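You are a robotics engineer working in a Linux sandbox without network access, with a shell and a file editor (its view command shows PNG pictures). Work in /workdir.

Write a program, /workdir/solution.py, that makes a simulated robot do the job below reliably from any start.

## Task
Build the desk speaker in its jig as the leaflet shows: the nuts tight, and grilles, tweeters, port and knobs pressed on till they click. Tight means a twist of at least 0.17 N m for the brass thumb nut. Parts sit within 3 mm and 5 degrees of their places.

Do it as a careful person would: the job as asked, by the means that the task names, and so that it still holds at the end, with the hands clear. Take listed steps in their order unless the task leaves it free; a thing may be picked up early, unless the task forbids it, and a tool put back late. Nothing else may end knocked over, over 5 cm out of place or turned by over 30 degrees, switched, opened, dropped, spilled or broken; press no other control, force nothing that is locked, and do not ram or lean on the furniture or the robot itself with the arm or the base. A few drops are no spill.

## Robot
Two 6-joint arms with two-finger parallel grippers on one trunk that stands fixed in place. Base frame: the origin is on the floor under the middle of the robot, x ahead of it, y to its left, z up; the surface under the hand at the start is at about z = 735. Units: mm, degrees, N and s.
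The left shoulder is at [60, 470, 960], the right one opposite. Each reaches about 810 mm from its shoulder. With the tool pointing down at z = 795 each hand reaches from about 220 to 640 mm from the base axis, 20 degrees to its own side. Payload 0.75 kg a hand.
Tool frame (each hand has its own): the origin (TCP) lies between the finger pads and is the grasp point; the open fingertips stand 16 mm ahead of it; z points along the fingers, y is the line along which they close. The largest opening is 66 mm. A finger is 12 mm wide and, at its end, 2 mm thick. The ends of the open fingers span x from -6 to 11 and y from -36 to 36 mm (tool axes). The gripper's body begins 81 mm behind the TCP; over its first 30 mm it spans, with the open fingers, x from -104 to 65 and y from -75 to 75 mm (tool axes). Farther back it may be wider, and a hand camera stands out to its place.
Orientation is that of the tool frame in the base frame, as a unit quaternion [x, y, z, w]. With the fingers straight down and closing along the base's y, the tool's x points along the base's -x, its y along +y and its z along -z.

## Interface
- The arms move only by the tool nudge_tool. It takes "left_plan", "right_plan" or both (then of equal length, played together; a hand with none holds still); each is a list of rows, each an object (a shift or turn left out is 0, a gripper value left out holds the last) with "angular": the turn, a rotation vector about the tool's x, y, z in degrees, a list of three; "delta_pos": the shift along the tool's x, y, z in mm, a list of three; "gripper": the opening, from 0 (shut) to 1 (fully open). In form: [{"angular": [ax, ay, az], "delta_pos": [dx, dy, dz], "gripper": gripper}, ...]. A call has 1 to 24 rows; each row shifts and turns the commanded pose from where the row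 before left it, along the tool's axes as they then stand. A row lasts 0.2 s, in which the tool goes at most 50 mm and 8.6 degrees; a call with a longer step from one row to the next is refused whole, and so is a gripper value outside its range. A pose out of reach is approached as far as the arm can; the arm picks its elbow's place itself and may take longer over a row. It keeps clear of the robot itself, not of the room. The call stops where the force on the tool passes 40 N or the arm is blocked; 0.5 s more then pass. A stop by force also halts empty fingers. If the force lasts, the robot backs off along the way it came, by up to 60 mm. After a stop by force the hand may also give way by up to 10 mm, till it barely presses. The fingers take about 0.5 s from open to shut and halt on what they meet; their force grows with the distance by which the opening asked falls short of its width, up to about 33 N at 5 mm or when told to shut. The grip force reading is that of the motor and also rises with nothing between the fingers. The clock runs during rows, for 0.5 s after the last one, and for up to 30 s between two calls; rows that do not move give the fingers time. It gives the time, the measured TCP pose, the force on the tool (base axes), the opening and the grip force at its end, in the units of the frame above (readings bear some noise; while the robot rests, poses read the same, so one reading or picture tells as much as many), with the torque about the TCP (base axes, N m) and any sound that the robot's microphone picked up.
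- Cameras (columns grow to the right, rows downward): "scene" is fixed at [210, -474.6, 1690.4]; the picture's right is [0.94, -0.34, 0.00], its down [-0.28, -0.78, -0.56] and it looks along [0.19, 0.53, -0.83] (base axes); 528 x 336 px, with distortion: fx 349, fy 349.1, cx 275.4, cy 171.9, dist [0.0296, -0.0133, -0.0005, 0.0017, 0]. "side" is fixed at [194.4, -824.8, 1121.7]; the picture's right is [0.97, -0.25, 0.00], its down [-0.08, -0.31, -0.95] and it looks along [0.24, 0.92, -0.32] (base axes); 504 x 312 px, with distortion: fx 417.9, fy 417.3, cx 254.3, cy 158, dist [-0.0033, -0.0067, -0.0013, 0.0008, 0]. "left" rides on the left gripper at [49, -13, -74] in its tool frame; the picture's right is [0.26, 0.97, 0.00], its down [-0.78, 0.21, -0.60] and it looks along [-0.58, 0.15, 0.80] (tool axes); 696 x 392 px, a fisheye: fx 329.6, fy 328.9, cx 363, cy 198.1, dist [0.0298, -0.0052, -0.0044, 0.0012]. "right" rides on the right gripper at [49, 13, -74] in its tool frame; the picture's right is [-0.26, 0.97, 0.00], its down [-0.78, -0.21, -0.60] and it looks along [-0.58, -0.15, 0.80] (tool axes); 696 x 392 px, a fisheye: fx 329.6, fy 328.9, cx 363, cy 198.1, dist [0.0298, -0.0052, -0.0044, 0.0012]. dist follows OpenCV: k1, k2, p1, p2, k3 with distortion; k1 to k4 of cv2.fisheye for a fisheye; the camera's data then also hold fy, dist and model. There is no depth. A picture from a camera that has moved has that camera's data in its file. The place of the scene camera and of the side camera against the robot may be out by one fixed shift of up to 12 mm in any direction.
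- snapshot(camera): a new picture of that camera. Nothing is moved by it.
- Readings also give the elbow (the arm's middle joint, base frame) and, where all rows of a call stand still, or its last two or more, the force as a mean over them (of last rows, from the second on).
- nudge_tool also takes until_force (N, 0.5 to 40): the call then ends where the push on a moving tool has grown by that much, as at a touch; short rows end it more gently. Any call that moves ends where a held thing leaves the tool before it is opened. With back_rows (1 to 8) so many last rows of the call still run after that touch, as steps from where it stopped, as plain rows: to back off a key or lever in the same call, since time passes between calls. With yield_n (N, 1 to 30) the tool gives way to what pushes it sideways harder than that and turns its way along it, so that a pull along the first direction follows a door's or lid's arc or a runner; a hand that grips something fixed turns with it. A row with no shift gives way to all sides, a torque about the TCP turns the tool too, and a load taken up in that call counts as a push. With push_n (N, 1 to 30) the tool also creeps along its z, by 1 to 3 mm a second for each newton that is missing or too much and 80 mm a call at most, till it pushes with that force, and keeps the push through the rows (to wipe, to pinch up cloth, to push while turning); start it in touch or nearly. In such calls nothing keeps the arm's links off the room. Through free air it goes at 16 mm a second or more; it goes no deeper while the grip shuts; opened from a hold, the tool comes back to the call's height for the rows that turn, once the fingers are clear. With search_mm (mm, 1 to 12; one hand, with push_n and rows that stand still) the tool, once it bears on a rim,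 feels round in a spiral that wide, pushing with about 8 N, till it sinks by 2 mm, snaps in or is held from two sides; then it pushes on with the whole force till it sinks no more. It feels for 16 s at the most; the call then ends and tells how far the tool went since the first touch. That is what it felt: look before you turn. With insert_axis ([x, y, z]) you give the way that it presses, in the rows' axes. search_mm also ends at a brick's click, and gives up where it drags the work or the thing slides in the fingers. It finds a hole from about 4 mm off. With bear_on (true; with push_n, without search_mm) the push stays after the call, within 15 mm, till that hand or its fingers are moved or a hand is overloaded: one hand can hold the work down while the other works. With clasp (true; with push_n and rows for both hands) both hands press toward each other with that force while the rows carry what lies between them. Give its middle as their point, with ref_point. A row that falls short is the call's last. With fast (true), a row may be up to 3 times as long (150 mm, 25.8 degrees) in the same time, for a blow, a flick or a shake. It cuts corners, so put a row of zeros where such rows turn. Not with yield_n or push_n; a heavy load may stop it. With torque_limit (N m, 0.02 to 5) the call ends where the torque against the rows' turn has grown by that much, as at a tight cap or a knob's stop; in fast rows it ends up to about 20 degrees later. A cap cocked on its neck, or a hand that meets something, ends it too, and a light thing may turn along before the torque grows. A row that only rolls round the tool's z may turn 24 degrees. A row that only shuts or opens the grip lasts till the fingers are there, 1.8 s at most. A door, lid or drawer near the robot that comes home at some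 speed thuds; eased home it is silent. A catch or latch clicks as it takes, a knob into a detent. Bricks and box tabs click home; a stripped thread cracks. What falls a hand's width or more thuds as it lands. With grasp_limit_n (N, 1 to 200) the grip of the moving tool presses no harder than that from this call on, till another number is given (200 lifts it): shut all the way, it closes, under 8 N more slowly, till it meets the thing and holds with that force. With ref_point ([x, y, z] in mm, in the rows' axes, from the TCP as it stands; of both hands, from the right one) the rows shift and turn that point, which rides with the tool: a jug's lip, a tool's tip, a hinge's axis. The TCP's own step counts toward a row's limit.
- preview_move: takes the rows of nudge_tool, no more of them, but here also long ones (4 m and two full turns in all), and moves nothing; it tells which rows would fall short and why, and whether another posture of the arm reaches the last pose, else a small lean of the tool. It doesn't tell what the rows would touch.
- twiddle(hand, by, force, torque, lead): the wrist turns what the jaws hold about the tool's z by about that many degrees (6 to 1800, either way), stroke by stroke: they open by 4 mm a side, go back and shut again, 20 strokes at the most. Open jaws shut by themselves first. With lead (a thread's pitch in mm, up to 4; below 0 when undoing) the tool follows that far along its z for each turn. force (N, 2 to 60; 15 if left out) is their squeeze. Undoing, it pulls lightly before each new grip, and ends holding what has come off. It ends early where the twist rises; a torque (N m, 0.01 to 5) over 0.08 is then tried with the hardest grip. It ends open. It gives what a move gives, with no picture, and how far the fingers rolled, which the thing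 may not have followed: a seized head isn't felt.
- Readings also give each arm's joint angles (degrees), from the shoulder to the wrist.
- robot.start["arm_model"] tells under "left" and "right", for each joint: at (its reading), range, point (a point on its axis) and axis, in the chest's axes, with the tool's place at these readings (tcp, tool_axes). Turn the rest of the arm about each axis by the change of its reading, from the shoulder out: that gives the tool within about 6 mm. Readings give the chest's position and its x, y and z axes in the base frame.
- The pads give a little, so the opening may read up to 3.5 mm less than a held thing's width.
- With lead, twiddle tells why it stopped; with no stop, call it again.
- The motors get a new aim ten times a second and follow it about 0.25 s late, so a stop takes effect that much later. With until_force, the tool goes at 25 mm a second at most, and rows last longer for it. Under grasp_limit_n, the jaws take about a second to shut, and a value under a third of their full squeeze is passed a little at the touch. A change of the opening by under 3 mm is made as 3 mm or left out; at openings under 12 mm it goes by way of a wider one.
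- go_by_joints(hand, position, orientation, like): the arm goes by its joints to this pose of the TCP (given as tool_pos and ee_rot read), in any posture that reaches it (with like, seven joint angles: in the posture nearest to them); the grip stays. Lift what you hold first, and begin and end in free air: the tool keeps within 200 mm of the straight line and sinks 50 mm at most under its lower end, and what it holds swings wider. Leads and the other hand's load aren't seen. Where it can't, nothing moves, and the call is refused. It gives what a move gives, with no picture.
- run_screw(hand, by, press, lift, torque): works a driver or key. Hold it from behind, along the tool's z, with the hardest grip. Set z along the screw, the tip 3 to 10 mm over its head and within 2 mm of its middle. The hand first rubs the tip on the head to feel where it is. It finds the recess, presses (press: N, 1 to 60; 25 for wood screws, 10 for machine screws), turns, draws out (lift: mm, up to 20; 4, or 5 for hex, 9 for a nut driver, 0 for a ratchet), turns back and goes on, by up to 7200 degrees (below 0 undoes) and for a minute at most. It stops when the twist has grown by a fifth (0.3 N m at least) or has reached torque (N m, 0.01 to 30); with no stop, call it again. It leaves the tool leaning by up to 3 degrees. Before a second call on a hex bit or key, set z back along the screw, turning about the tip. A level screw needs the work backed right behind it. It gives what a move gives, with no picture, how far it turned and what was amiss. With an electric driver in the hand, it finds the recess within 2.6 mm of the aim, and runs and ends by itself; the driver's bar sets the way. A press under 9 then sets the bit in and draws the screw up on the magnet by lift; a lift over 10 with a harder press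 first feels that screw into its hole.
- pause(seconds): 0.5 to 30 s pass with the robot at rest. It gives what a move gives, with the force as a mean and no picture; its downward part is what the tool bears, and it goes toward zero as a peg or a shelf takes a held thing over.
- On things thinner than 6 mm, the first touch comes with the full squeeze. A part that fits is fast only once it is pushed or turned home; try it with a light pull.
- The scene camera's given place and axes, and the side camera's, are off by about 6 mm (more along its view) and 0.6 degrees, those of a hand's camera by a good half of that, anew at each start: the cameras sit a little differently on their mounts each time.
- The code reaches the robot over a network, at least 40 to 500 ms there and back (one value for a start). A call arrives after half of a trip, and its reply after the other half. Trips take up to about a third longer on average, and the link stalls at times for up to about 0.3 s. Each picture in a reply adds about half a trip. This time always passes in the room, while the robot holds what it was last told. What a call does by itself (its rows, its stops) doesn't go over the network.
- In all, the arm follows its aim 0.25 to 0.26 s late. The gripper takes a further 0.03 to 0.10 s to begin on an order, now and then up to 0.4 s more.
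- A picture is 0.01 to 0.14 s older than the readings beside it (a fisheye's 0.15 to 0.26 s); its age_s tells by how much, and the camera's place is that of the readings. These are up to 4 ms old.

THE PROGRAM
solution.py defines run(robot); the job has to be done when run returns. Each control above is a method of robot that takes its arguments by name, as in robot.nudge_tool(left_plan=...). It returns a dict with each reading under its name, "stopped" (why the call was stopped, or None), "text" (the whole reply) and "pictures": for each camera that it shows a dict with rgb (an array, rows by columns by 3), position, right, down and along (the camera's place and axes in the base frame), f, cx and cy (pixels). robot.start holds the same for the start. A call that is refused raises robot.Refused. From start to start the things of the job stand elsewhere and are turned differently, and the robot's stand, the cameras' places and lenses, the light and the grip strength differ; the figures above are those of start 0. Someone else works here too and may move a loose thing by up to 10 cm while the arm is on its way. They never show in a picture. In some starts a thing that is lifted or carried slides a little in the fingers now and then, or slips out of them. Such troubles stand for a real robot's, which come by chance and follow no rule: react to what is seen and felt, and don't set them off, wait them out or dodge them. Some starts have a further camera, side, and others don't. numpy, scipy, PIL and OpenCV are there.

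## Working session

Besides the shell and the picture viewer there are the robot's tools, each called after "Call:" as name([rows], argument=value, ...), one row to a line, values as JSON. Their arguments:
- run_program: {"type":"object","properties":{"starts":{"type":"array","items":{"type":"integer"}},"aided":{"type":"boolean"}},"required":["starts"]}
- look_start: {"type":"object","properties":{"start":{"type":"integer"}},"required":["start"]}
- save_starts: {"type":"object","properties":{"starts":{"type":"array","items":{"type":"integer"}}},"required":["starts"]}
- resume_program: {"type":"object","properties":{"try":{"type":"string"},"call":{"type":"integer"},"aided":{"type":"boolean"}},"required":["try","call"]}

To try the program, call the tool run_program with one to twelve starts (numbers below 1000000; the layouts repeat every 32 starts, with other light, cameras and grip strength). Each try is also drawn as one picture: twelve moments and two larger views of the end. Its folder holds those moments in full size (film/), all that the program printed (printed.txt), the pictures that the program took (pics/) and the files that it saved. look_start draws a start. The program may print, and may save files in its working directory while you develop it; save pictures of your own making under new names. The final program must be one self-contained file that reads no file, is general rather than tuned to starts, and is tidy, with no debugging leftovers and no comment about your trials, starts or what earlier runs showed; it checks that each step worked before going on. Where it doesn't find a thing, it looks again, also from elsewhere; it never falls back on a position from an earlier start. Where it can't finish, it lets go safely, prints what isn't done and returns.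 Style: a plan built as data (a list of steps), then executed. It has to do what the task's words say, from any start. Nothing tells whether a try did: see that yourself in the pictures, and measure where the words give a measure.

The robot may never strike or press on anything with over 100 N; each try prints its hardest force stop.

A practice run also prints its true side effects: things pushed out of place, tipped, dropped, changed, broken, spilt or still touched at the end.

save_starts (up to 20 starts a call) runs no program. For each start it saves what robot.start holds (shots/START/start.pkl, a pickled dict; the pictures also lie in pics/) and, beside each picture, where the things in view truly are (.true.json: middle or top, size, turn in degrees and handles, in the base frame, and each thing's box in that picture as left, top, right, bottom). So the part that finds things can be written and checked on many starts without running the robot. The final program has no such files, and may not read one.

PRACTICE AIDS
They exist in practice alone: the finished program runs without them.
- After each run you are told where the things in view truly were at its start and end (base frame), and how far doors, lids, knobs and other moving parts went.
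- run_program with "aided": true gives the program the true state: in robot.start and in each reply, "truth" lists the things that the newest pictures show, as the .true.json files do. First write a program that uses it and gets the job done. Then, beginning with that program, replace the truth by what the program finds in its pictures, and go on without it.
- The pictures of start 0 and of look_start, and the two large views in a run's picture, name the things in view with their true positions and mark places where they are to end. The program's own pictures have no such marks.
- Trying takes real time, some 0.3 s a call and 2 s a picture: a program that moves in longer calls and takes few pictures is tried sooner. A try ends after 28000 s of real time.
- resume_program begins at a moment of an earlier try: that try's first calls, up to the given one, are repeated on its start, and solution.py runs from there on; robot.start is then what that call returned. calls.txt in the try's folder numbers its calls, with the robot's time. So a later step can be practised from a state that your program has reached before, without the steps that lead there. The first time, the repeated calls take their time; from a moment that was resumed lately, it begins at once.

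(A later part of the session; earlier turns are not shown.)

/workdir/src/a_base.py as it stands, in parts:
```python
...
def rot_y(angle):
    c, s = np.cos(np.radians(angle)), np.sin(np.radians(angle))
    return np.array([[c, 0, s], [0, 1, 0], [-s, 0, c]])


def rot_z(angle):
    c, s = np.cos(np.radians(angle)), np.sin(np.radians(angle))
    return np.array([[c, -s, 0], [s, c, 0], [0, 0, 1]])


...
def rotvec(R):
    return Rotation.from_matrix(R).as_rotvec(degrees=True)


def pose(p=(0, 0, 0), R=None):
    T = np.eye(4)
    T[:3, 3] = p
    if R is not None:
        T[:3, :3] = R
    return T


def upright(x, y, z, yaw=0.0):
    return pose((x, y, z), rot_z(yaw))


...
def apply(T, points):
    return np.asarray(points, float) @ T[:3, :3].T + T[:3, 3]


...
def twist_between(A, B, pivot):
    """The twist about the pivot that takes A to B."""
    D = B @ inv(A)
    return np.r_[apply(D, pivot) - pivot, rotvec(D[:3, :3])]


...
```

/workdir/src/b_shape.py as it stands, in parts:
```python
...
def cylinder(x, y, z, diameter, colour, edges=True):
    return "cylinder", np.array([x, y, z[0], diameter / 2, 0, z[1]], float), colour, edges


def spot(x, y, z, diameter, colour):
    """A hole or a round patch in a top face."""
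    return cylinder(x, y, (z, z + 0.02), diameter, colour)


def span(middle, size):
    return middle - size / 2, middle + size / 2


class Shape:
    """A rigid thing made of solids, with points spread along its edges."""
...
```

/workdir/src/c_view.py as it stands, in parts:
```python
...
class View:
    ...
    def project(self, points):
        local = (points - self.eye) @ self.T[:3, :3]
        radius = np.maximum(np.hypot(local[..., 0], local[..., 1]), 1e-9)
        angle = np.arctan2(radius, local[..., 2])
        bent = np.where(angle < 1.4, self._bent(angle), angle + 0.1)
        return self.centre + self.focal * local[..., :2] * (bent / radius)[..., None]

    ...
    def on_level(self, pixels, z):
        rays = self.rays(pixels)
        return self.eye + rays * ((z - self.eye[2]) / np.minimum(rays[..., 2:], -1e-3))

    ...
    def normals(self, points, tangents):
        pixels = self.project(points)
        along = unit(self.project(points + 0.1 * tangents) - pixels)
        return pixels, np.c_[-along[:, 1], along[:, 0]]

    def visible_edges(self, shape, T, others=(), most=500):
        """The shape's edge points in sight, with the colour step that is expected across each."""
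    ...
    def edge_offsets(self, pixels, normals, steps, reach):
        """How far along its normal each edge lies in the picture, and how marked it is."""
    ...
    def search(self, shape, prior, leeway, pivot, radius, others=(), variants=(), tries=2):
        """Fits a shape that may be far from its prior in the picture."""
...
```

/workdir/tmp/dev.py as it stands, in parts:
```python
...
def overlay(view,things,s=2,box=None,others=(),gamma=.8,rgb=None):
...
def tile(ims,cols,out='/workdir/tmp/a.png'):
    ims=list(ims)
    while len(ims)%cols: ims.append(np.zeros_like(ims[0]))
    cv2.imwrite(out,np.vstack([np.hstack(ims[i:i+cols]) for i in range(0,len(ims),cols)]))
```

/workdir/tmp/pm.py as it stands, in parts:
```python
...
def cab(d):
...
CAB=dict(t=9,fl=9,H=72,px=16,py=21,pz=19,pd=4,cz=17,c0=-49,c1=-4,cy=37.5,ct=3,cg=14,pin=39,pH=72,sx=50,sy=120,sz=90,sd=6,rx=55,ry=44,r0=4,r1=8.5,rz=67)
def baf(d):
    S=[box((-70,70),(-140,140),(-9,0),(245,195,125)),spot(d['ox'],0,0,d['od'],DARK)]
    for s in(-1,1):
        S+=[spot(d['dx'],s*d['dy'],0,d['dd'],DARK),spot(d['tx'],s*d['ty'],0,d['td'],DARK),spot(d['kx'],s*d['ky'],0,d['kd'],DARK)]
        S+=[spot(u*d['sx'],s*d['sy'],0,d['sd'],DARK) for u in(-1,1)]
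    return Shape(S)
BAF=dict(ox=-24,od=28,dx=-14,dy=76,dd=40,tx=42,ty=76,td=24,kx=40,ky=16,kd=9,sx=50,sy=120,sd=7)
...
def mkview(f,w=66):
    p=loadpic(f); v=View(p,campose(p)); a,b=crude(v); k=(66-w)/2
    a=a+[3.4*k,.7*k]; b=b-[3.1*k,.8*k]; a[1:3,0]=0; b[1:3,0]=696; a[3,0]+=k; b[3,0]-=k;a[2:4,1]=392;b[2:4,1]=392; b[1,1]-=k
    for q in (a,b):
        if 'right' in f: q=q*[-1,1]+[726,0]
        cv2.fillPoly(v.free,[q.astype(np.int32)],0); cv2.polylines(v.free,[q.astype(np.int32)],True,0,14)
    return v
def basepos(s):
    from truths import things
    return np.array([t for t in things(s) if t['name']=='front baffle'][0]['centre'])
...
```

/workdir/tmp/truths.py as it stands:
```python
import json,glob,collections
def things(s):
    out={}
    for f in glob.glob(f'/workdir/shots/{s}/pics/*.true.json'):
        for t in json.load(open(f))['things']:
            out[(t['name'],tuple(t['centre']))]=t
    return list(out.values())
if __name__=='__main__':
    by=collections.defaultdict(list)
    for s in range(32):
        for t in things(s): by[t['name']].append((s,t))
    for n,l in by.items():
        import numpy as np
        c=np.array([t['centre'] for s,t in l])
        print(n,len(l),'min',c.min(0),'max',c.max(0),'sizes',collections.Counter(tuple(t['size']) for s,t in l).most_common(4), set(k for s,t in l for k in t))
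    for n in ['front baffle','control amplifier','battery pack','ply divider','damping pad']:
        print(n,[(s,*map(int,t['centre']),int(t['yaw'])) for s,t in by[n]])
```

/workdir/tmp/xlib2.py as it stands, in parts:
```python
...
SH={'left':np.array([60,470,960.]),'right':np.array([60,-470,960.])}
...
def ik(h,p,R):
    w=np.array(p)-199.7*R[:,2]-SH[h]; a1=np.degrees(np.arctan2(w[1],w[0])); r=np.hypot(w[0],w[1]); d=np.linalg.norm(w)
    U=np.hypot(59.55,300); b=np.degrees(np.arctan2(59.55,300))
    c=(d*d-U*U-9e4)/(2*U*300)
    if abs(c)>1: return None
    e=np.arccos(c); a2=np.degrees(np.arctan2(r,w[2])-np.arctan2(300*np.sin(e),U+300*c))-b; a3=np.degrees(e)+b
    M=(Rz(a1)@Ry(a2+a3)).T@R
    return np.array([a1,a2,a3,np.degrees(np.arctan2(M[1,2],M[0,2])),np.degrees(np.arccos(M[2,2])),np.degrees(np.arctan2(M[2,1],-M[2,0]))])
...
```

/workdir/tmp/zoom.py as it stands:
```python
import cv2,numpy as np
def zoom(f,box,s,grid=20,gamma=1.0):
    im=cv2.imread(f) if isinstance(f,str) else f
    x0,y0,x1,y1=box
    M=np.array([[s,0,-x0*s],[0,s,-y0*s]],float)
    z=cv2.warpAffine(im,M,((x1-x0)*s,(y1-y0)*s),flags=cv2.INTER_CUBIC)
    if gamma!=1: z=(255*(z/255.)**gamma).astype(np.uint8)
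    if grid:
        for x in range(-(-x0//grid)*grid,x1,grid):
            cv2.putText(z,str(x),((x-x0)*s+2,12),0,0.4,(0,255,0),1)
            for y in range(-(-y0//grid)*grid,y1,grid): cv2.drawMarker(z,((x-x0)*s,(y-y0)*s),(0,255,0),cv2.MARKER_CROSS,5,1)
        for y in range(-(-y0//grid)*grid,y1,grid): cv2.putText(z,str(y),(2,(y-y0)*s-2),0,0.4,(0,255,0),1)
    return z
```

View /workdir/tmp/a.png

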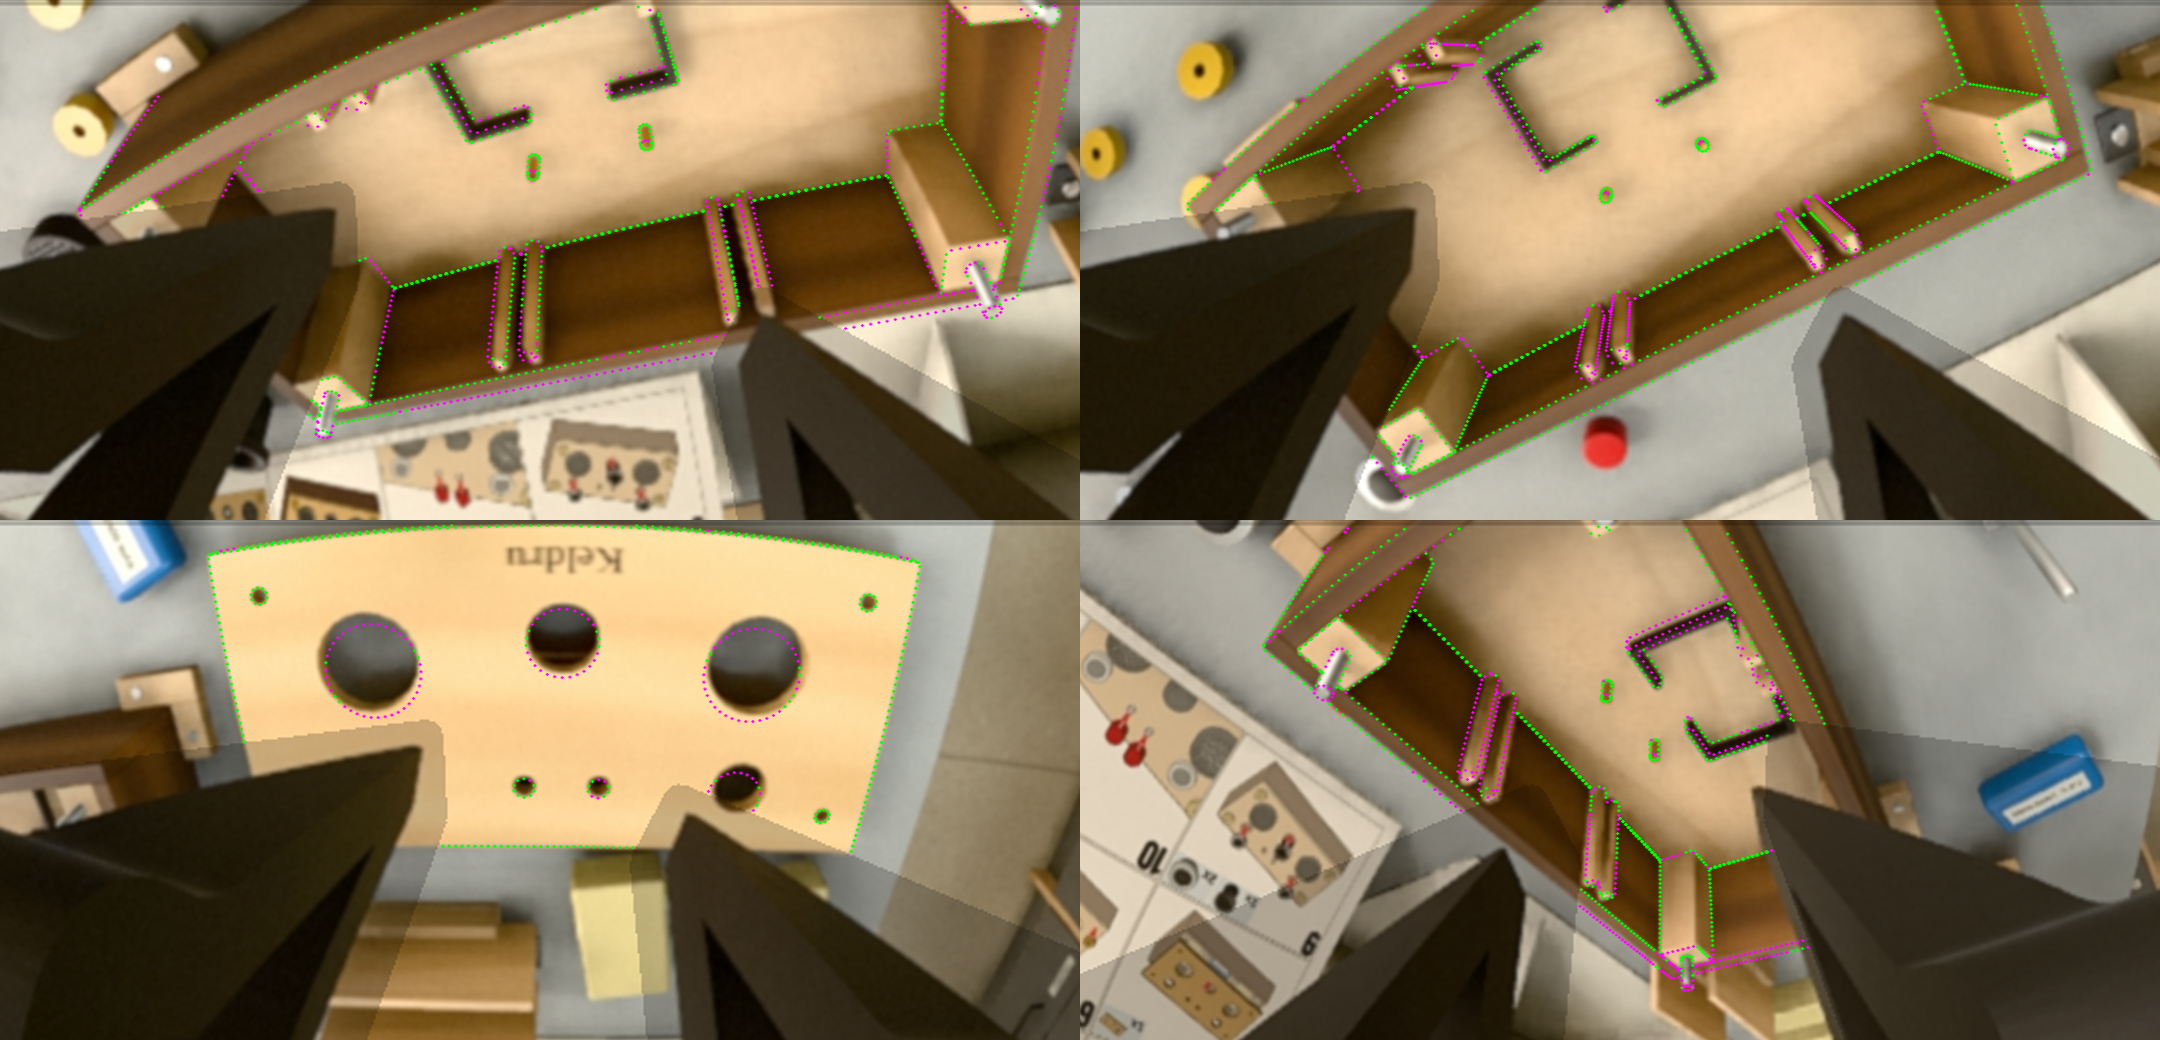

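```bash
cd /workdir/tmp; cat > dims.py <<'E'
from dev import *
def local(sh,rows):
    i=rows[:,6].astype(int); P=np.array([s[1] for s in sh.solids])[i]; isbox=np.array([s[0]=='box' for s in sh.solids])[i]
    b=(rows[:,:3]-P[:,:3])/np.where(np.abs(P[:,3:]-P[:,:3])<1e-9,1,P[:,3:]-P[:,:3])
    c=np.c_[(rows[:,:2]-P[:,:2])/np.where(P[:,3:4]==0,1,P[:,3:4]),(rows[:,2]-P[:,2])/(P[:,5]-P[:,2])]
    return i,np.where(isbox[:,None],b,c)
def unlocal(sh,i,l):
    P=np.array([s[1] for s in sh.solids])[i]; isbox=np.array([s[0]=='box' for s in sh.solids])[i]
    b=P[:,:3]+l*(P[:,3:]-P[:,:3]); c=np.c_[P[:,:2]+l[:,:2]*P[:,3:4],P[:,2]+l[:,2]*(P[:,5]-P[:,2])]
    return np.where(isbox[:,None],b,c)
def refine(make,d,obs,fixed=(),reaches=(7,5,4,3,2,2,2),sig=3.0):
    """obs: list of dict(v,T,leeway,pivot,prior,others)"""
    d=dict(d); keys=[k for k in d if k not in fixed]; d0=dict(d)
    for reach in reaches:
        sh=make(d); alt=[make({**d,k:d[k]+.005}) for k in keys]
        A=np.eye(len(keys))/sig**2; b=np.array([d0[k]-d[k] for k in keys])/sig**2
        for o in obs:
            v=o['v']; f=v.fit(sh,o['T'],o['leeway'],o['pivot'],o.get('others',()),(reach,),o['prior']); o['T']=T=f.T; o['share']=f.share
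            rows,st=v.visible_edges(sh,T,o.get('others',()),most=2000)
            if len(rows)<6: continue
            P=apply(T,rows[:,:3]); px,n=v.normals(P,rows[:,3:6]@T[:3,:3].T); off,m=v.edge_offsets(px,n,st,reach)
            pull=np.stack([((v.project(P+.1*e)-px)*n).sum(1)*10 for e in np.eye(3)],1)
            Jp=np.hstack([pull,np.radians(np.cross(P-o['pivot'],pull))])
            i,l=local(sh,rows)
            Jd=np.stack([(((unlocal(a,i,l)-rows[:,:3])/.005@T[:3,:3].T)*pull).sum(1) for a in alt],1)
            w=np.clip((m-.012)/.04,0,1)/(1+(off/(reach/2))**2)**2*min(1,200/len(rows))
            S=np.diag(1/np.square(o['leeway'])); Hpp=Jp.T@(Jp*w[:,None])+S; Hdp=Jd.T@(Jp*w[:,None]); G=Hdp@np.linalg.inv(Hpp)
            A+=Jd.T@(Jd*w[:,None])-G@Hdp.T; b+=Jd.T@(w*off)-G@(Jp.T@(w*off)-S@twist_between(o['prior'],T,o['pivot']))
        x=np.linalg.solve(A,b)
        for k,dx in zip(keys,x): d[k]+=dx
    sd=np.sqrt(np.diag(np.linalg.inv(A)))
    print(', '.join(f'{k}={d[k]:.2f}'+(f'(±{s:.1f})' if s>.25 else '') for k,s in zip(keys,sd))); print('shares',np.array([o['share'] for o in obs]))
    return d
E
cat > pm2.py <<'E'
from pm import *
from dims import refine
oc=[];ob=[]
for run,s in (('005_start0',0),('005_start5',5),('005_start16',16),('004_start0',0),('003_start0',0)):
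    B=basepos(s); ws={}
    fs=sorted(f for f in glob.glob(f'../runs/{run}/pics/*.png') if '000_' not in f and ('left' in f or 'right' in f))
    if run[:3]=='005': ws=dict(zip(fs,[l['r'][l['snap']+'_width'] for l in pickle.load(open(f'../runs/{run}/log.pkl','rb')) if 'snap' in l]))
    for f in fs:
        if run[:3]!='005' and 'right' in f: continue
        v=mkview(f,ws.get(f,66))
        for L,sh,T in ((oc,cab(CAB),upright(B[0]+75,B[1]-330,735)),(ob,baf(BAF),upright(B[0],B[1],764))):
            r=v.search(sh,T,[15,15,15,5,5,5],v.eye,40)
            if r.share>.45 and r.count>220: L.append(dict(v=v,T=r.T,leeway=[20,20,20,5,5,5],pivot=v.eye,prior=T,f=f))
print(len(oc),len(ob))
dc=refine(cab,CAB,oc); db=refine(baf,BAF,ob)
for o in oc:
    for p in ob:
        if o['f']==p['f']: D=inv(o['T'])@p['T']; print(o['f'][8:],D[:3,3],rotvec(D[:3,:3]))
pickle.dump([(o['f'],o['T'],o['v'].T,'cab') for o in oc]+[(o['f'],o['T'],o['v'].T,'baf') for o in ob],open('fits.pkl','wb'))
tile([overlay(o['v'],[(cab(dc),o['T'])],3,(100,0,600,200)) for o in (oc[3],oc[7])],1)
E
python3 pm2.py
```

```text
38 10
t=8.75, fl=8.83, H=69.73, px=16.16, py=21.08, pz=17.65(±0.4), pd=3.87, cz=16.30(±0.3), c0=-48.23, c1=-3.81, cy=36.72, ct=2.65, cg=14.39, pin=39.30, pH=69.63, sx=50.11, sy=120.29, sz=87.03(±0.3), sd=4.23, rx=55.14, ry=42.14, r0=3.31, r1=8.56, rz=66.87(±0.3)
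shares [0.82 0.84 0.86 0.89 0.87 0.89 0.75 0.81 0.89 0.84 0.85 0.84 0.83 0.86 0.82 0.87 0.76 0.82 0.84 0.88 0.88 0.91 0.87 0.83 0.81 0.83 0.86 0.9  0.9  0.73 0.84 0.88 0.73 0.86 0.87 0.84 0.86 0.85]
ox=-26.07, od=27.88, dx=-18.06, dy=77.95, dd=41.69, tx=37.96, ty=77.93, td=23.67, kx=38.97, ky=16.03, kd=8.88, sx=49.93, sy=119.91, sd=6.20
shares [0.89 0.97 0.77 0.99 0.87 1.   0.84 0.98 0.88 0.94]
005_start0/pics/135_left.png [-70.65 327.38  29.82] [0.05 0.1  0.05]
005_start16/pics/142_right.png [-70.33 328.77  28.72] [-0.06  0.84 -0.19]
003_start0/pics/002_left.png [-70.01 328.35  29.62] [ 0.08 -0.05 -0.1 ]
003_start0/pics/022_left.png [-70.3  328.11  29.62] [0.12 0.02 0.06]
003_start0/pics/029_left.png [-69.58 327.27  29.83] [ 0.05  0.06 -0.05]
```

View /workdir/tmp/a.png

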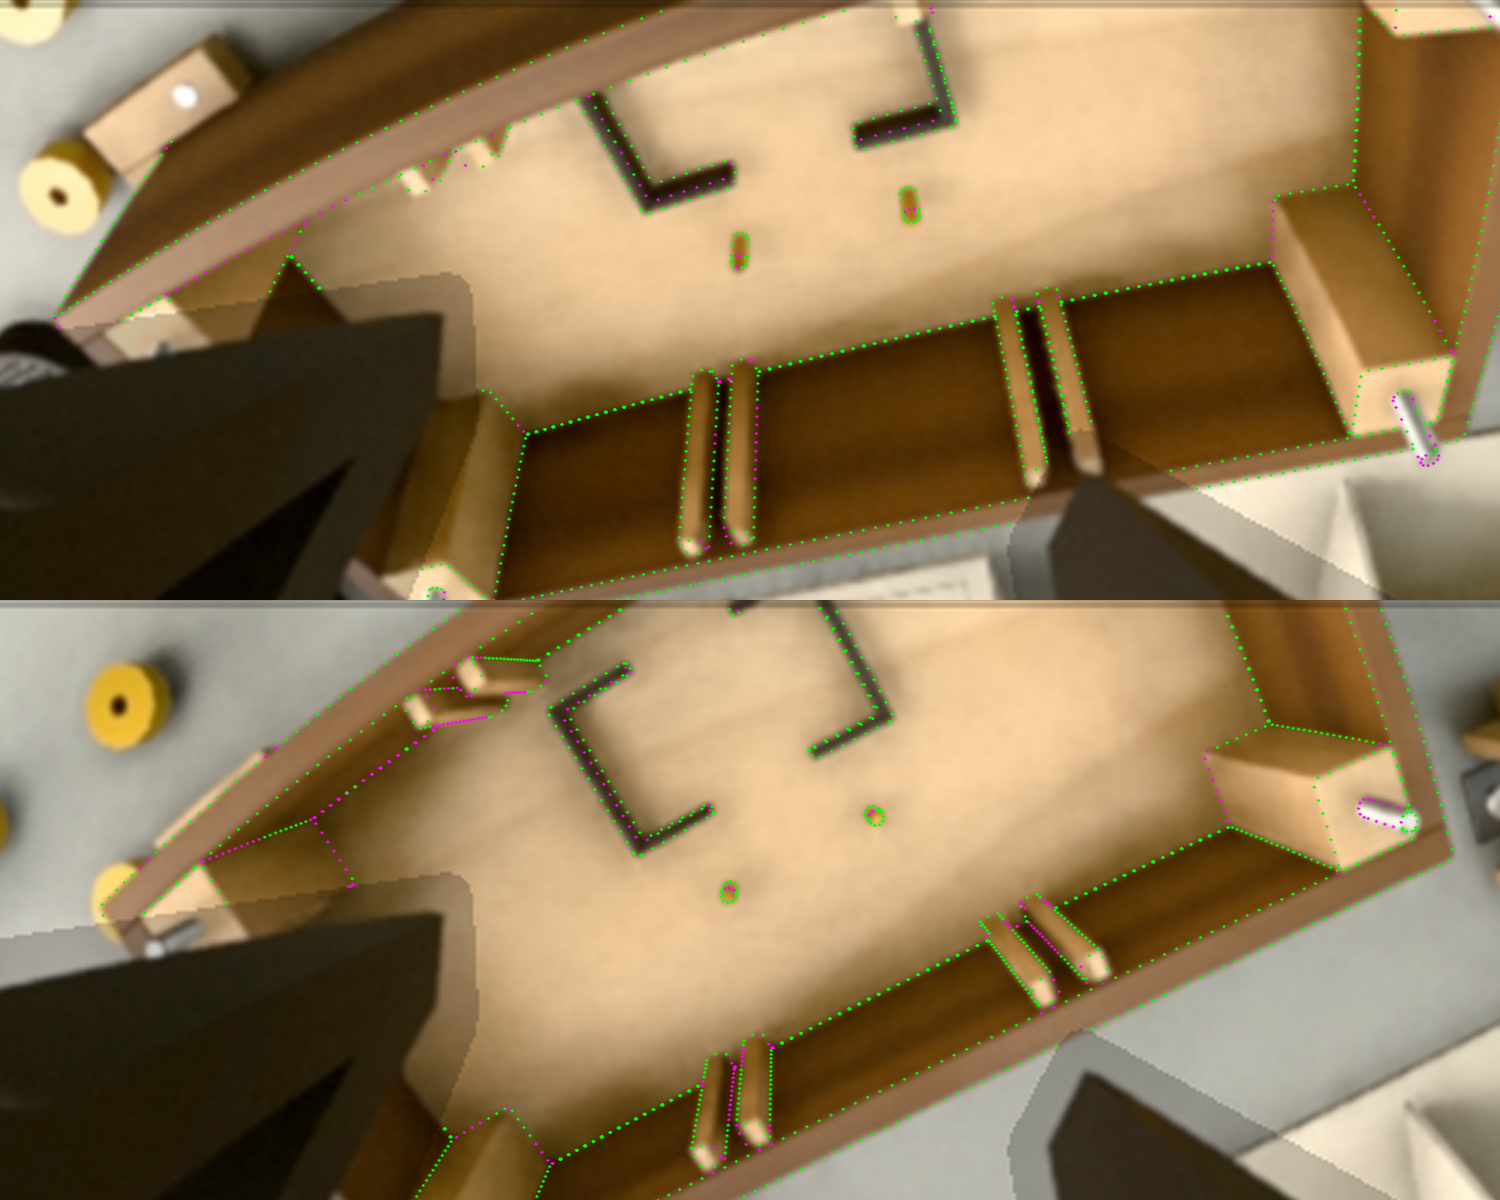

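```bash
cd /workdir/tmp; cat > ke.py <<'E'
from pm import *
import xlib2 as x2
from scipy.optimize import least_squares
F=pickle.load(open('fits.pkl','rb'))
def mount(h):
    s=1 if h=='right' else -1
    R=Rotation.from_matrix(np.array([[-s*.2565,.9665,0],[-.776,-s*.2055,-.596],[-.576,-s*.153,.803]]).T).as_matrix()
    return pose((48.6,s*12.8,-74.3),R)
def chain(h,a):
    R=rot_z(a[0]); P=[x2.SH[h]];A=[UP]; P.append(P[0]);A.append(R[:,1]); R=R@rot_y(a[1]); p=P[0]+R@[59.55,0,300]; P.append(p);A.append(R[:,1])
    R=R@rot_y(a[2]); p=p+R@[0,0,300]; P+=[p,p,p]; A.append(R[:,2]); R=R@rot_z(a[3]); A.append(R[:,1]); R=R@rot_y(a[4]); A.append(R[:,2]); R=R@rot_z(a[5])
    return np.array(P),np.array(A),pose(p+199.7*R[:,2],R)
def grav(h,a):
    P,A,T=chain(h,a); ms=[(1,.8,(P[1]+2*P[2])/3),(2,.75,(P[2]+P[3])/2),(5,.9,apply(T,[-15,0,-115]))]
    return np.array([sum(np.cross(c-P[j],[0,0,-m*9.81/1000])@A[j] for k,m,c in ms if k>=j) for j in range(6)])
data={}
for f,T,C,kind in F:
    s=int(f.split('start')[1].split('/')[0]); h='left' if 'left' in f else 'right'; B=basepos(s)
    W=upright(B[0]+70,B[1]-328,734.3) if kind=='cab' else upright(B[0],B[1],764)
    Tr=C@inv(mount(h)); a=x2.ik(h,Tr[:3,3],Tr[:3,:3]); Ct=W@inv(T)@C
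    data.setdefault((s,h),[]).append((f,a,Ct,C))
if __name__=='__main__':
  for (s,h),D in data.items():
    print(s,h,len(D))
    if len(D)<4: continue
    def mod(x,a): return chain(h,a+x[:6]+x[12:18]*grav(h,a))[2]@mount(h)@pose(x[6:9],rot(x[9:12]))
    def res(x): return np.concatenate([x/([2]*6+[2]*3+[.3]*3+[1e-3,.5,.5,2,2,2])]+[twist_between(mod(x,a),Ct,Ct[:3,3])/([.5]*3+[.15]*3) for f,a,Ct,C in D])
    r=least_squares(res,np.zeros(18)); print(r.x[:6],r.x[6:12],r.x[12:])
    for f,a,Ct,C in D: print(f[8:11],f[-13:-4],a.round(0),twist_between(C,Ct,C[:3,3]).round(1),twist_between(mod(r.x,a),Ct,Ct[:3,3]).round(1))
E
python3 ke.py
```

```text
0 left 28
[-0.67 -1.19  0.79  1.04 -1.26 -2.17] [ 3.   -1.25  4.63 -0.02 -0.01 -0.14] [ 0.    0.06  0.02  0.88  0.37 -1.81]
005 /123_left [-42.  34.  60.   1.  87. -27.] [-0.6 -0.2 -7.  -0.5 -2.   1.1] [ 0.5  0.5 -3.  -0.4 -0.5 -0.4]
005 /125_left [-38.  15.  88.  -0.  66.  16.] [ 0.4 -3.  -2.3 -0.1 -1.3  1.5] [ 0.1 -1.5  0.8  0.2 -0.1  0.2]
005 /128_left [-32.  32.  65.  -6.  80.  73.] [-1.6 -4.  -2.8  0.3 -1.5  1.8] [-1.2  0.6 -0.5 -0.1 -0.3  0.2]
005 /130_left [-45.  21.  98.  13.  44. -18.] [-0.2 -2.3 -2.2 -1.1 -1.1  0.8] [-0.3 -1.  -0.3  0.  -0.1 -0. ]
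005 /132_left [-30.  17. 105. -21.  38.  59.] [ 0.1 -3.1 -2.3  0.1 -0.7  1.2] [-0.3  0.  -0.7  0.1 -0.2  0.2]
005 /135_left [-52.  31.  73.  17.  72. -61.] [-1.7 -0.4 -2.2 -1.  -1.3  0.7] [-0.3 -0.6  0.1  0.1  0.1 -0.2]
005 /137_left [-31.  42.  49.  -6.  88. 103.] [-2.6 -5.9 -1.5  0.6 -1.4  1.9] [-1.2 -0.1  0.3 -0.  -0.2  0.2]
005 /140_left [-38.  56.  25.  -1. 107.   6.] [-0.8 -1.5 -4.1 -0.  -1.4  1.5] [-0.5  1.7  0.3 -0.4  0.1 -0.3]
005 /142_left [-32.  29.  85. -12.  54.  59.] [ 0.8 -5.  -1.7  0.2 -0.9  1.3] [ 0.7 -1.1  0.4  0.  -0.1  0.1]
005 /147_left [ 10.  -2. 119.  -8.  61.  88.] [ 0.3 -0.6 -1.1  1.4 -0.3  1.5] [-0.8  1.6  1.7  0.2  0.4  0.3]
004 /039_left [-60.  15. 110.   6.  44.  -4.] [-0.6 -2.9 -1.9 -1.1 -0.6  1. ] [-0.7 -2.1  0.8 -0.1  0.2  0.1]
004 /041_left [-58.  46.  55.   1.  92.  17.] [-2.  -2.3 -4.8 -0.6 -1.8  1.5] [-0.8 -0.6 -0.5 -0.4 -0.   0.2]
004 /043_left [-38.   8. 134.  -0.  30.  17.] [ 1.  -2.3 -2.8 -0.4 -0.8  0.7] [ 0.2 -1.8  0.2  0.2  0.4 -0. ]
004 /046_left [-38.  50.  30.  -3. 103. -24.] [-2.9  0.5 -6.3  0.1 -1.8  1.5] [-2.   2.7 -1.9 -0.1 -0.4 -0.3]
004 /048_left [-39.  48.  50.   3.  86.  65.] [-1.3 -4.8 -2.7  0.2 -1.7  1.6] [-0.9 -0.1  0.  -0.  -0.1  0.2]
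004 /053_left [-7. 34. 71.  1. 77. 77.] [-1.6 -2.6 -4.3  0.9 -1.5  1.7] [-3.1  1.5 -2.  -0.  -0.3  0.4]
003 /002_left [-29.  -0. 100.  -0.  81. -29.] [-0.3  0.8 -4.   0.3 -1.4  1.4] [ 1.2 -0.7  0.9  0.1  0.2 -0.1]
003 /022_left [-33.  28.  71.  -0.  81. -34.] [-2.6  1.2 -4.   0.2 -1.6  1.5] [-1.2  1.5  0.1  0.1 -0.1  0.1]
003 /024_left [-38.  44.  53.  -0.  84. -24.] [-1.5 -0.6 -4.2  0.  -1.6  1.5] [-0.7  0.8 -0.2 -0.  -0.2  0. ]
003 /026_left [-43.  62.  17.  -0. 100. -28.] [-1.4 -2.1 -4.6 -0.1 -1.5  1.9] [-0.9  0.8 -0.5 -0.  -0.2  0.1]
003 /029_left [ -38.   44.   55.   -0.   82. -113.] [-5.3 -1.4 -2.7  0.  -1.7  1. ] [-0.9  0.3  0.1 -0.1 -0.2 -0.4]
005 /135_left [-52.  31.  73.  17.  72. -61.] [-1.8  0.5 -2.1 -1.  -1.4  0.7] [-0.4  0.3  0.2  0.  -0.  -0.3]
005 /144_left [ -2.  -6. 119.  -1.  66.  13.] [ 0.9  1.2 -4.3  0.9 -1.2  1.2] [ 1.1  0.4  0.4  0.1  0.1 -0. ]
004 /056_left [ -2.   4. 105.  -0.  76.  13.] [ 0.6  1.7 -5.   1.2 -1.1  1.1] [ 1.1  1.4 -0.3  0.2  0.2 -0.1]
004 /058_left [ -4. -14. 159.  33.   4. -22.] [ 0.4 -1.1 -1.2 -1.5 -0.8  0.6] [-1.2  0.1  0.9 -0.2  0.4  0.6]
003 /002_left [-29.  -0. 100.  -0.  81. -29.] [ 0.3  0.7 -3.6  0.2 -1.4  1.5] [ 1.7 -0.8  1.3  0.   0.2  0. ]
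003 /022_left [-33.  28.  71.  -0.  81. -34.] [-2.7  1.6 -3.3  0.1 -1.6  1.5] [-1.3  1.9  0.8 -0.  -0.1  0. ]
003 /029_left [ -38.   44.   55.   -0.   82. -113.] [-5.6 -0.5 -2.5 -0.  -1.8  1.1] [-1.2  1.3  0.4 -0.1 -0.3 -0.4]
0 right 2
5 left 6
[ 1.4   0.15 -3.25 -3.05 -0.48  0.98] [-3.09 -0.4  -6.9   0.36 -0.02  0.09] [-0.   -0.05  1.13 -1.71 -1.31  0.08]
005 /122_left [-44.  38.  52.   1.  80.  11.] [-4.1  6.  -1.7 -1.9  2.1  0.2] [-1.3 -0.6 -2.8 -0.1 -0.2 -0.2]
005 /124_left [-49.  39.  64.  11.  58. -18.] [-3.3  7.7  3.6 -1.3  2.6  0.6] [-0.2  1.8  3.6 -0.   0.4 -0.3]
005 /127_left [-37.  33.  78. -14.  46.  45.] [-3.4  7.  -0.7 -1.3  1.4  1.8] [ 0.3 -2.8 -1.   0.6 -0.1 -0.1]
005 /129_left [-38.  49.  47.  -9.  70.  48.] [-3.7 12.9 -0.4 -2.9  1.4  1.3] [-1.6  2.6 -1.  -0.8 -0.5  0.4]
005 /134_left [ -7.   6. 109.  -7.  61.  71.] [-7.4  4.5  2.4 -2.4  0.9  2.5] [ 0.1 -0.1  1.7  0.2  0.5  0.7]
005 /131_left [-18.   6. 105.  -0.  68.  -2.] [-4.2  0.3  2.8 -2.8  1.2  1.1] [ 1.3  1.2 -0.3 -0.2 -0.  -0.3]
5 right 3
16 left 4
[-0.63 -0.13  1.43  0.81 -1.77 -1.65] [-0.36  3.38  1.46 -0.    0.11  0.05] [-0.    0.03 -0.27 -0.02  0.07  0.23]
005 /124_left [-59.  55.  35.  14.  74. -26.] [-0.8 -7.  -1.5 -1.1 -1.2  0.5] [-0.8  0.8 -0.6  0.  -0.  -0. ]
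005 /126_left [-49.  40.  67.  -6.  49.  28.] [-1.2 -8.4  0.6 -0.5 -1.2  1. ] [ 0.1 -0.4  0.8  0.2 -0.3  0.1]
005 /131_left [-25.   3. 113.  -5.  59.  52.] [ 0.9 -6.3 -2.1  0.1 -1.2  1. ] [-0.6 -0.1 -0.8 -0.1  0.2  0.1]
005 /129_left [-35.   6. 105.   0.  68. -20.] [ 4.8 -4.  -1.9 -0.3 -1.6  0.7] [ 0.9  0.2  0.5 -0.2 -0.1 -0. ]
16 right 5
[-1.46  0.44 -0.15  3.04  0.86 -0.93] [-0.68  0.28  2.85  0.05  0.14  0.09] [-0.   -0.08 -0.01 -0.04  0.1   0.08]
005 137_right [49. 12. 97. -7. 54.  7.] [ 4.3 -3.3  0.8  1.3  2.5 -1.7] [-0.1 -0.1  0.4 -0.   0.1 -0.1]
005 140_right [ 34.  12. 102.  13.  45. -48.] [ 4.  -2.4 -0.1  2.   1.9 -1.5] [ 0.4 -0.4 -0.5  0.1 -0.   0.1]
005 142_right [ 28.  27.  76.  17.  69. -82.] [ 2.9 -2.1  0.2  2.4  2.  -1. ] [ 0.5  0.5 -0.8 -0.1  0.4 -0.1]
005 144_right [ 56.  22.  93. -22.  51.  43.] [ 6.4 -4.7  0.8  0.9  2.5 -2. ] [ 0.2  0.1  0.   0.  -0.   0. ]
005 142_right [ 28.  27.  76.  17.  69. -82.] [ 1.5 -2.9  1.8  2.5  1.2 -0.8] [-0.9 -0.2  0.8  0.  -0.4  0.1]
```

```bash
cd /workdir/tmp; python3 -c "
from zoom import *
R='../runs/004_start0/pics/'
ims=[zoom(R+f+'.png',(x,y,x+130,y+100),4,0,gamma=.7)[::-1,::-1] for f,x,y in (('030_right',345,160),('020_right',310,250),('020_right',400,215),('020_right',290,0),('020_right',100,55),('041_left',290,10),('039_left',290,40),('039_left',290,115),('022_right',310,175))]
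cv2.imwrite('a.png',np.vstack([np.hstack(ims[i:i+3]) for i in (0,3,6)]))
"
```

```text
(no output)
```

View /workdir/tmp/a.png

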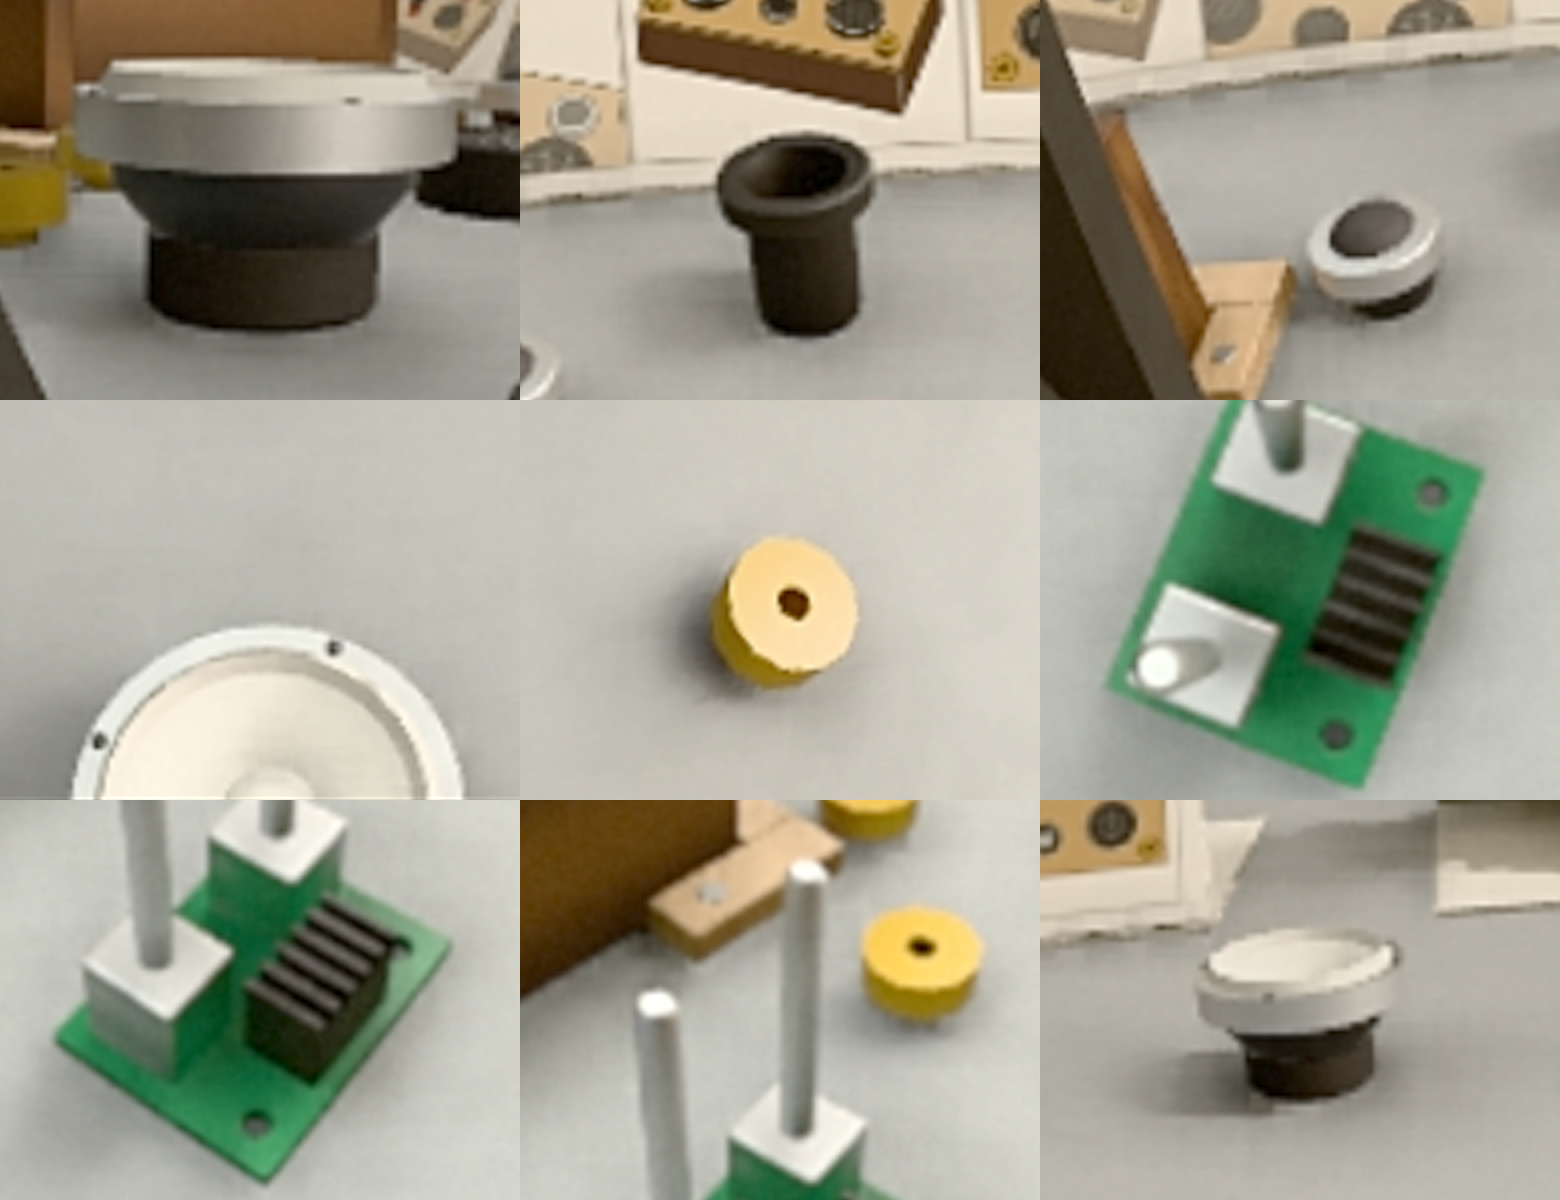

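```bash
cd /workdir/tmp; cat > pm3.py <<'E'
from pm import *
from dims import refine
from truths import things
WHITE=(235,232,222);SILVER=(215,215,215);RED=(200,25,28);GREEN=(20,125,55);BLUE=(15,100,200);FOAM=(215,200,105)
M={}
M['brass thumb nut']=(lambda d:Shape([cylinder(0,0,(0,d['z0']),d['d0'],BRASS,False),cylinder(0,0,(d['z0'],d['z1']),d['d'],BRASS),spot(0,0,d['z1'],d['h'],DARK)],1.5),dict(z0=3,d0=12,z1=13,d=24.5,h=5.5))
M['full range driver']=(lambda d:Shape([cylinder(0,0,(0,d['z0']),d['d0'],BLACK),cylinder(0,0,(11,16),33,BLACK,False),cylinder(0,0,(16,20),38,BLACK,False),cylinder(0,0,(d['z1'],d['z2']),d['d'],SILVER)],2),dict(z0=11,d0=30,z1=20,z2=28,d=50.5))
M['driver grille']=(lambda d:Shape([cylinder(0,0,(0,d['z1']),d['d'],(45,45,45))],2),dict(z1=14.5,d=59))
M['small tweeter']=(lambda d:Shape([cylinder(0,0,(0,d['z1']),d['d0'],BLACK),cylinder(0,0,(d['z1'],d['z2']),d['d'],SILVER),spot(0,0,d['z2'],d['h'],(70,68,68))],1.5),dict(d0=22,z1=13,z2=20,d=33,h=21))
M['port']=(lambda d:Shape([cylinder(0,0,(0,d['z1']),d['d0'],BLACK),cylinder(0,0,(d['z1'],d['z2']),d['d'],(50,48,46)),spot(0,0,d['z2'],d['h'],(12,12,12))],1.5),dict(d0=26,z1=35,z2=42,d=36,h=27))
M['knob']=(lambda d:Shape([cylinder(0,0,(0,d['z1']),d['d'],RED)],1.5),dict(z1=16,d=20))
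M['battery pack']=(lambda d:Shape([box(span(0,d['l']),span(0,d['w']),(0,d['h']),BLUE),box(span(0,d['a']),span(0,d['b']),(d['h'],d['h']+.02),WHITE)],2),dict(l=65,w=36,h=19,a=46,b=16))
M['damping pad']=(lambda d:Shape([box(span(0,d['l']),span(0,d['w']),(0,d['h']),FOAM)],3),dict(l=46,w=78,h=28))
def amp(d):
    S=[box(span(0,d['l']),span(0,d['w']),(0,d['t']),GREEN),box(span(0,d['hl']),(d['h0'],d['h1']),(d['t'],d['hz']),BLACK)]
    for s in(-1,1): S+=[box(span(s*d['px'],d['pw']),span(d['py'],d['pw']),(d['t'],d['pz']),(200,205,205)),cylinder(s*d['px'],d['py'],(d['pz'],d['sz']),d['sd'],(240,240,240)),spot(s*d['ox'],d['oy'],d['t'],d['od'],(90,90,80))]
    return Shape(S,2)
M['control amplifier']=(amp,dict(l=56,w=44,t=2,hl=22,h0=-20,h1=-8,hz=17,px=16,py=11,pw=16,pz=18,sz=81,sd=6,ox=21,oy=-12,od=5))
if __name__=='__main__':
  F=pickle.load(open('fits.pkl','rb')); V={}
  for f,T,C,kind in F:
    s=int(f.split('start')[1].split('/')[0]); B=basepos(s)
    if f in V: continue
    W=upright(B[0]+70,B[1]-328,734.3) if kind=='cab' else upright(B[0],B[1],764)
    v=mkview(f,40 if f[-13:-10] in('144','147','155','140') and '005' in f else 66); v.T=W@inv(T)@C; V[f]=(s,v,[(cab(CAB),upright(B[0]+70,B[1]-328,734.3))])
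  v=V['../runs/005_start0/pics/140_left.png'][1]
  extra=[dict(name='knob',centre=v.on_level(np.array([342.,222]),745),yaw=0),dict(name='port',centre=v.on_level(np.array([215.,283]),738),yaw=0)]
  print(extra)
  ims=[]
  for name,(mk,d) in M.items():
    obs=[];sh=mk(d)
    for f,(s,v,oth) in V.items():
        for t in things(s)+(extra if s==0 else []):
            if t['name']!=name: continue
            T=upright(*t['centre'][:2],735,t['yaw'])
            if np.linalg.norm(T[:3,3]-v.eye)>330: continue
            lw=[4,4,.3,.1,.1,3]
            r=v.search(sh,T,lw,T[:3,3],8,oth,tries=1)
            if r.share>.5 and r.count>30: obs.append(dict(v=v,T=r.T,leeway=lw,pivot=T[:3,3],prior=T,others=oth))
    print(name,len(obs))
    if not obs: continue
    d=refine(mk,d,obs,reaches=(4,3,3,2,2))
    print('   offs',np.mean([(inv(o['prior'])@o['T'])[:3,3] for o in obs],0))
    o=min(obs,key=lambda o:np.linalg.norm(o['T'][:3,3]-o['v'].eye)/o['share']**2); c=o['v'].project(apply(o['T'],[0,0,12])).astype(int)
    ims.append(overlay(o['v'],[(mk(d),o['T'])],3,(c[0]-70,c[1]-60,c[0]+70,c[1]+60),o['others']))
  tile(ims,3)
E
python3 pm3.py
```

```text
[{'name': 'knob', 'centre': array([597.2 ,  49.52, 745.  ]), 'yaw': 0}, {'name': 'port', 'centre': array([ 604.72, -131.34,  738.  ]), 'yaw': 0}]
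brass thumb nut 19
z0=3.41(±0.9), d0=12.00(±3.0), z1=12.33(±0.9), d=24.58, h=5.39
shares [0.97 0.87 0.86 0.89 1.   0.98 0.84 0.73 0.91 1.   0.9  0.98 0.92 1.   1.   0.94 1.   0.84 0.58]
   offs [-0.   -0.33 -0.01]
full range driver 4
z0=11.00(±3.0), d0=31.29(±0.7), z1=21.00(±0.5), z2=29.18(±0.4), d=51.73
shares [0.83 0.71 0.85 0.91]
   offs [ 0.08 -0.15 -0.01]
driver grille 3
z1=14.90, d=57.33
shares [0.95 0.97 0.98]
   offs [ 0.53 -0.11 -0.03]
small tweeter 1
d0=22.51(±1.2), z1=11.03(±0.9), z2=19.50(±0.8), d=32.10(±0.3), h=21.35(±0.3)
shares [0.99]
   offs [ 0.08 -0.6  -0.02]
port 0
knob 4
z1=15.65(±0.5), d=19.93
shares [0.96 0.99 0.98 0.98]
   offs [ 0.09  0.42 -0.01]
battery pack 2
l=61.84(±2.0), w=31.73(±0.6), h=21.16(±0.3), a=49.26(±2.0), b=16.52(±0.3)
shares [0.94 0.8 ]
   offs [ 0.24  0.42 -0.02]
damping pad 4
l=45.16, w=76.66(±0.3), h=26.91(±0.3)
shares [0.88 0.91 0.76 0.86]
   offs [-0.33 -0.49  0.02]
control amplifier 4
l=56.51(±0.3), w=44.81(±0.5), t=2.82(±0.7), hl=21.89(±0.5), h0=-20.63(±0.7), h1=-9.46(±0.6), hz=16.90(±1.1), px=16.11, py=9.31(±0.4), pw=16.02, pz=20.66(±1.1), sz=81.04(±0.6), sd=5.72, ox=20.96(±0.3), oy=-13.29(±0.5), od=4.08(±0.4)
shares [0.78 0.65 0.59 0.68]
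   offs [ 1.28 -1.11  0.01]
```

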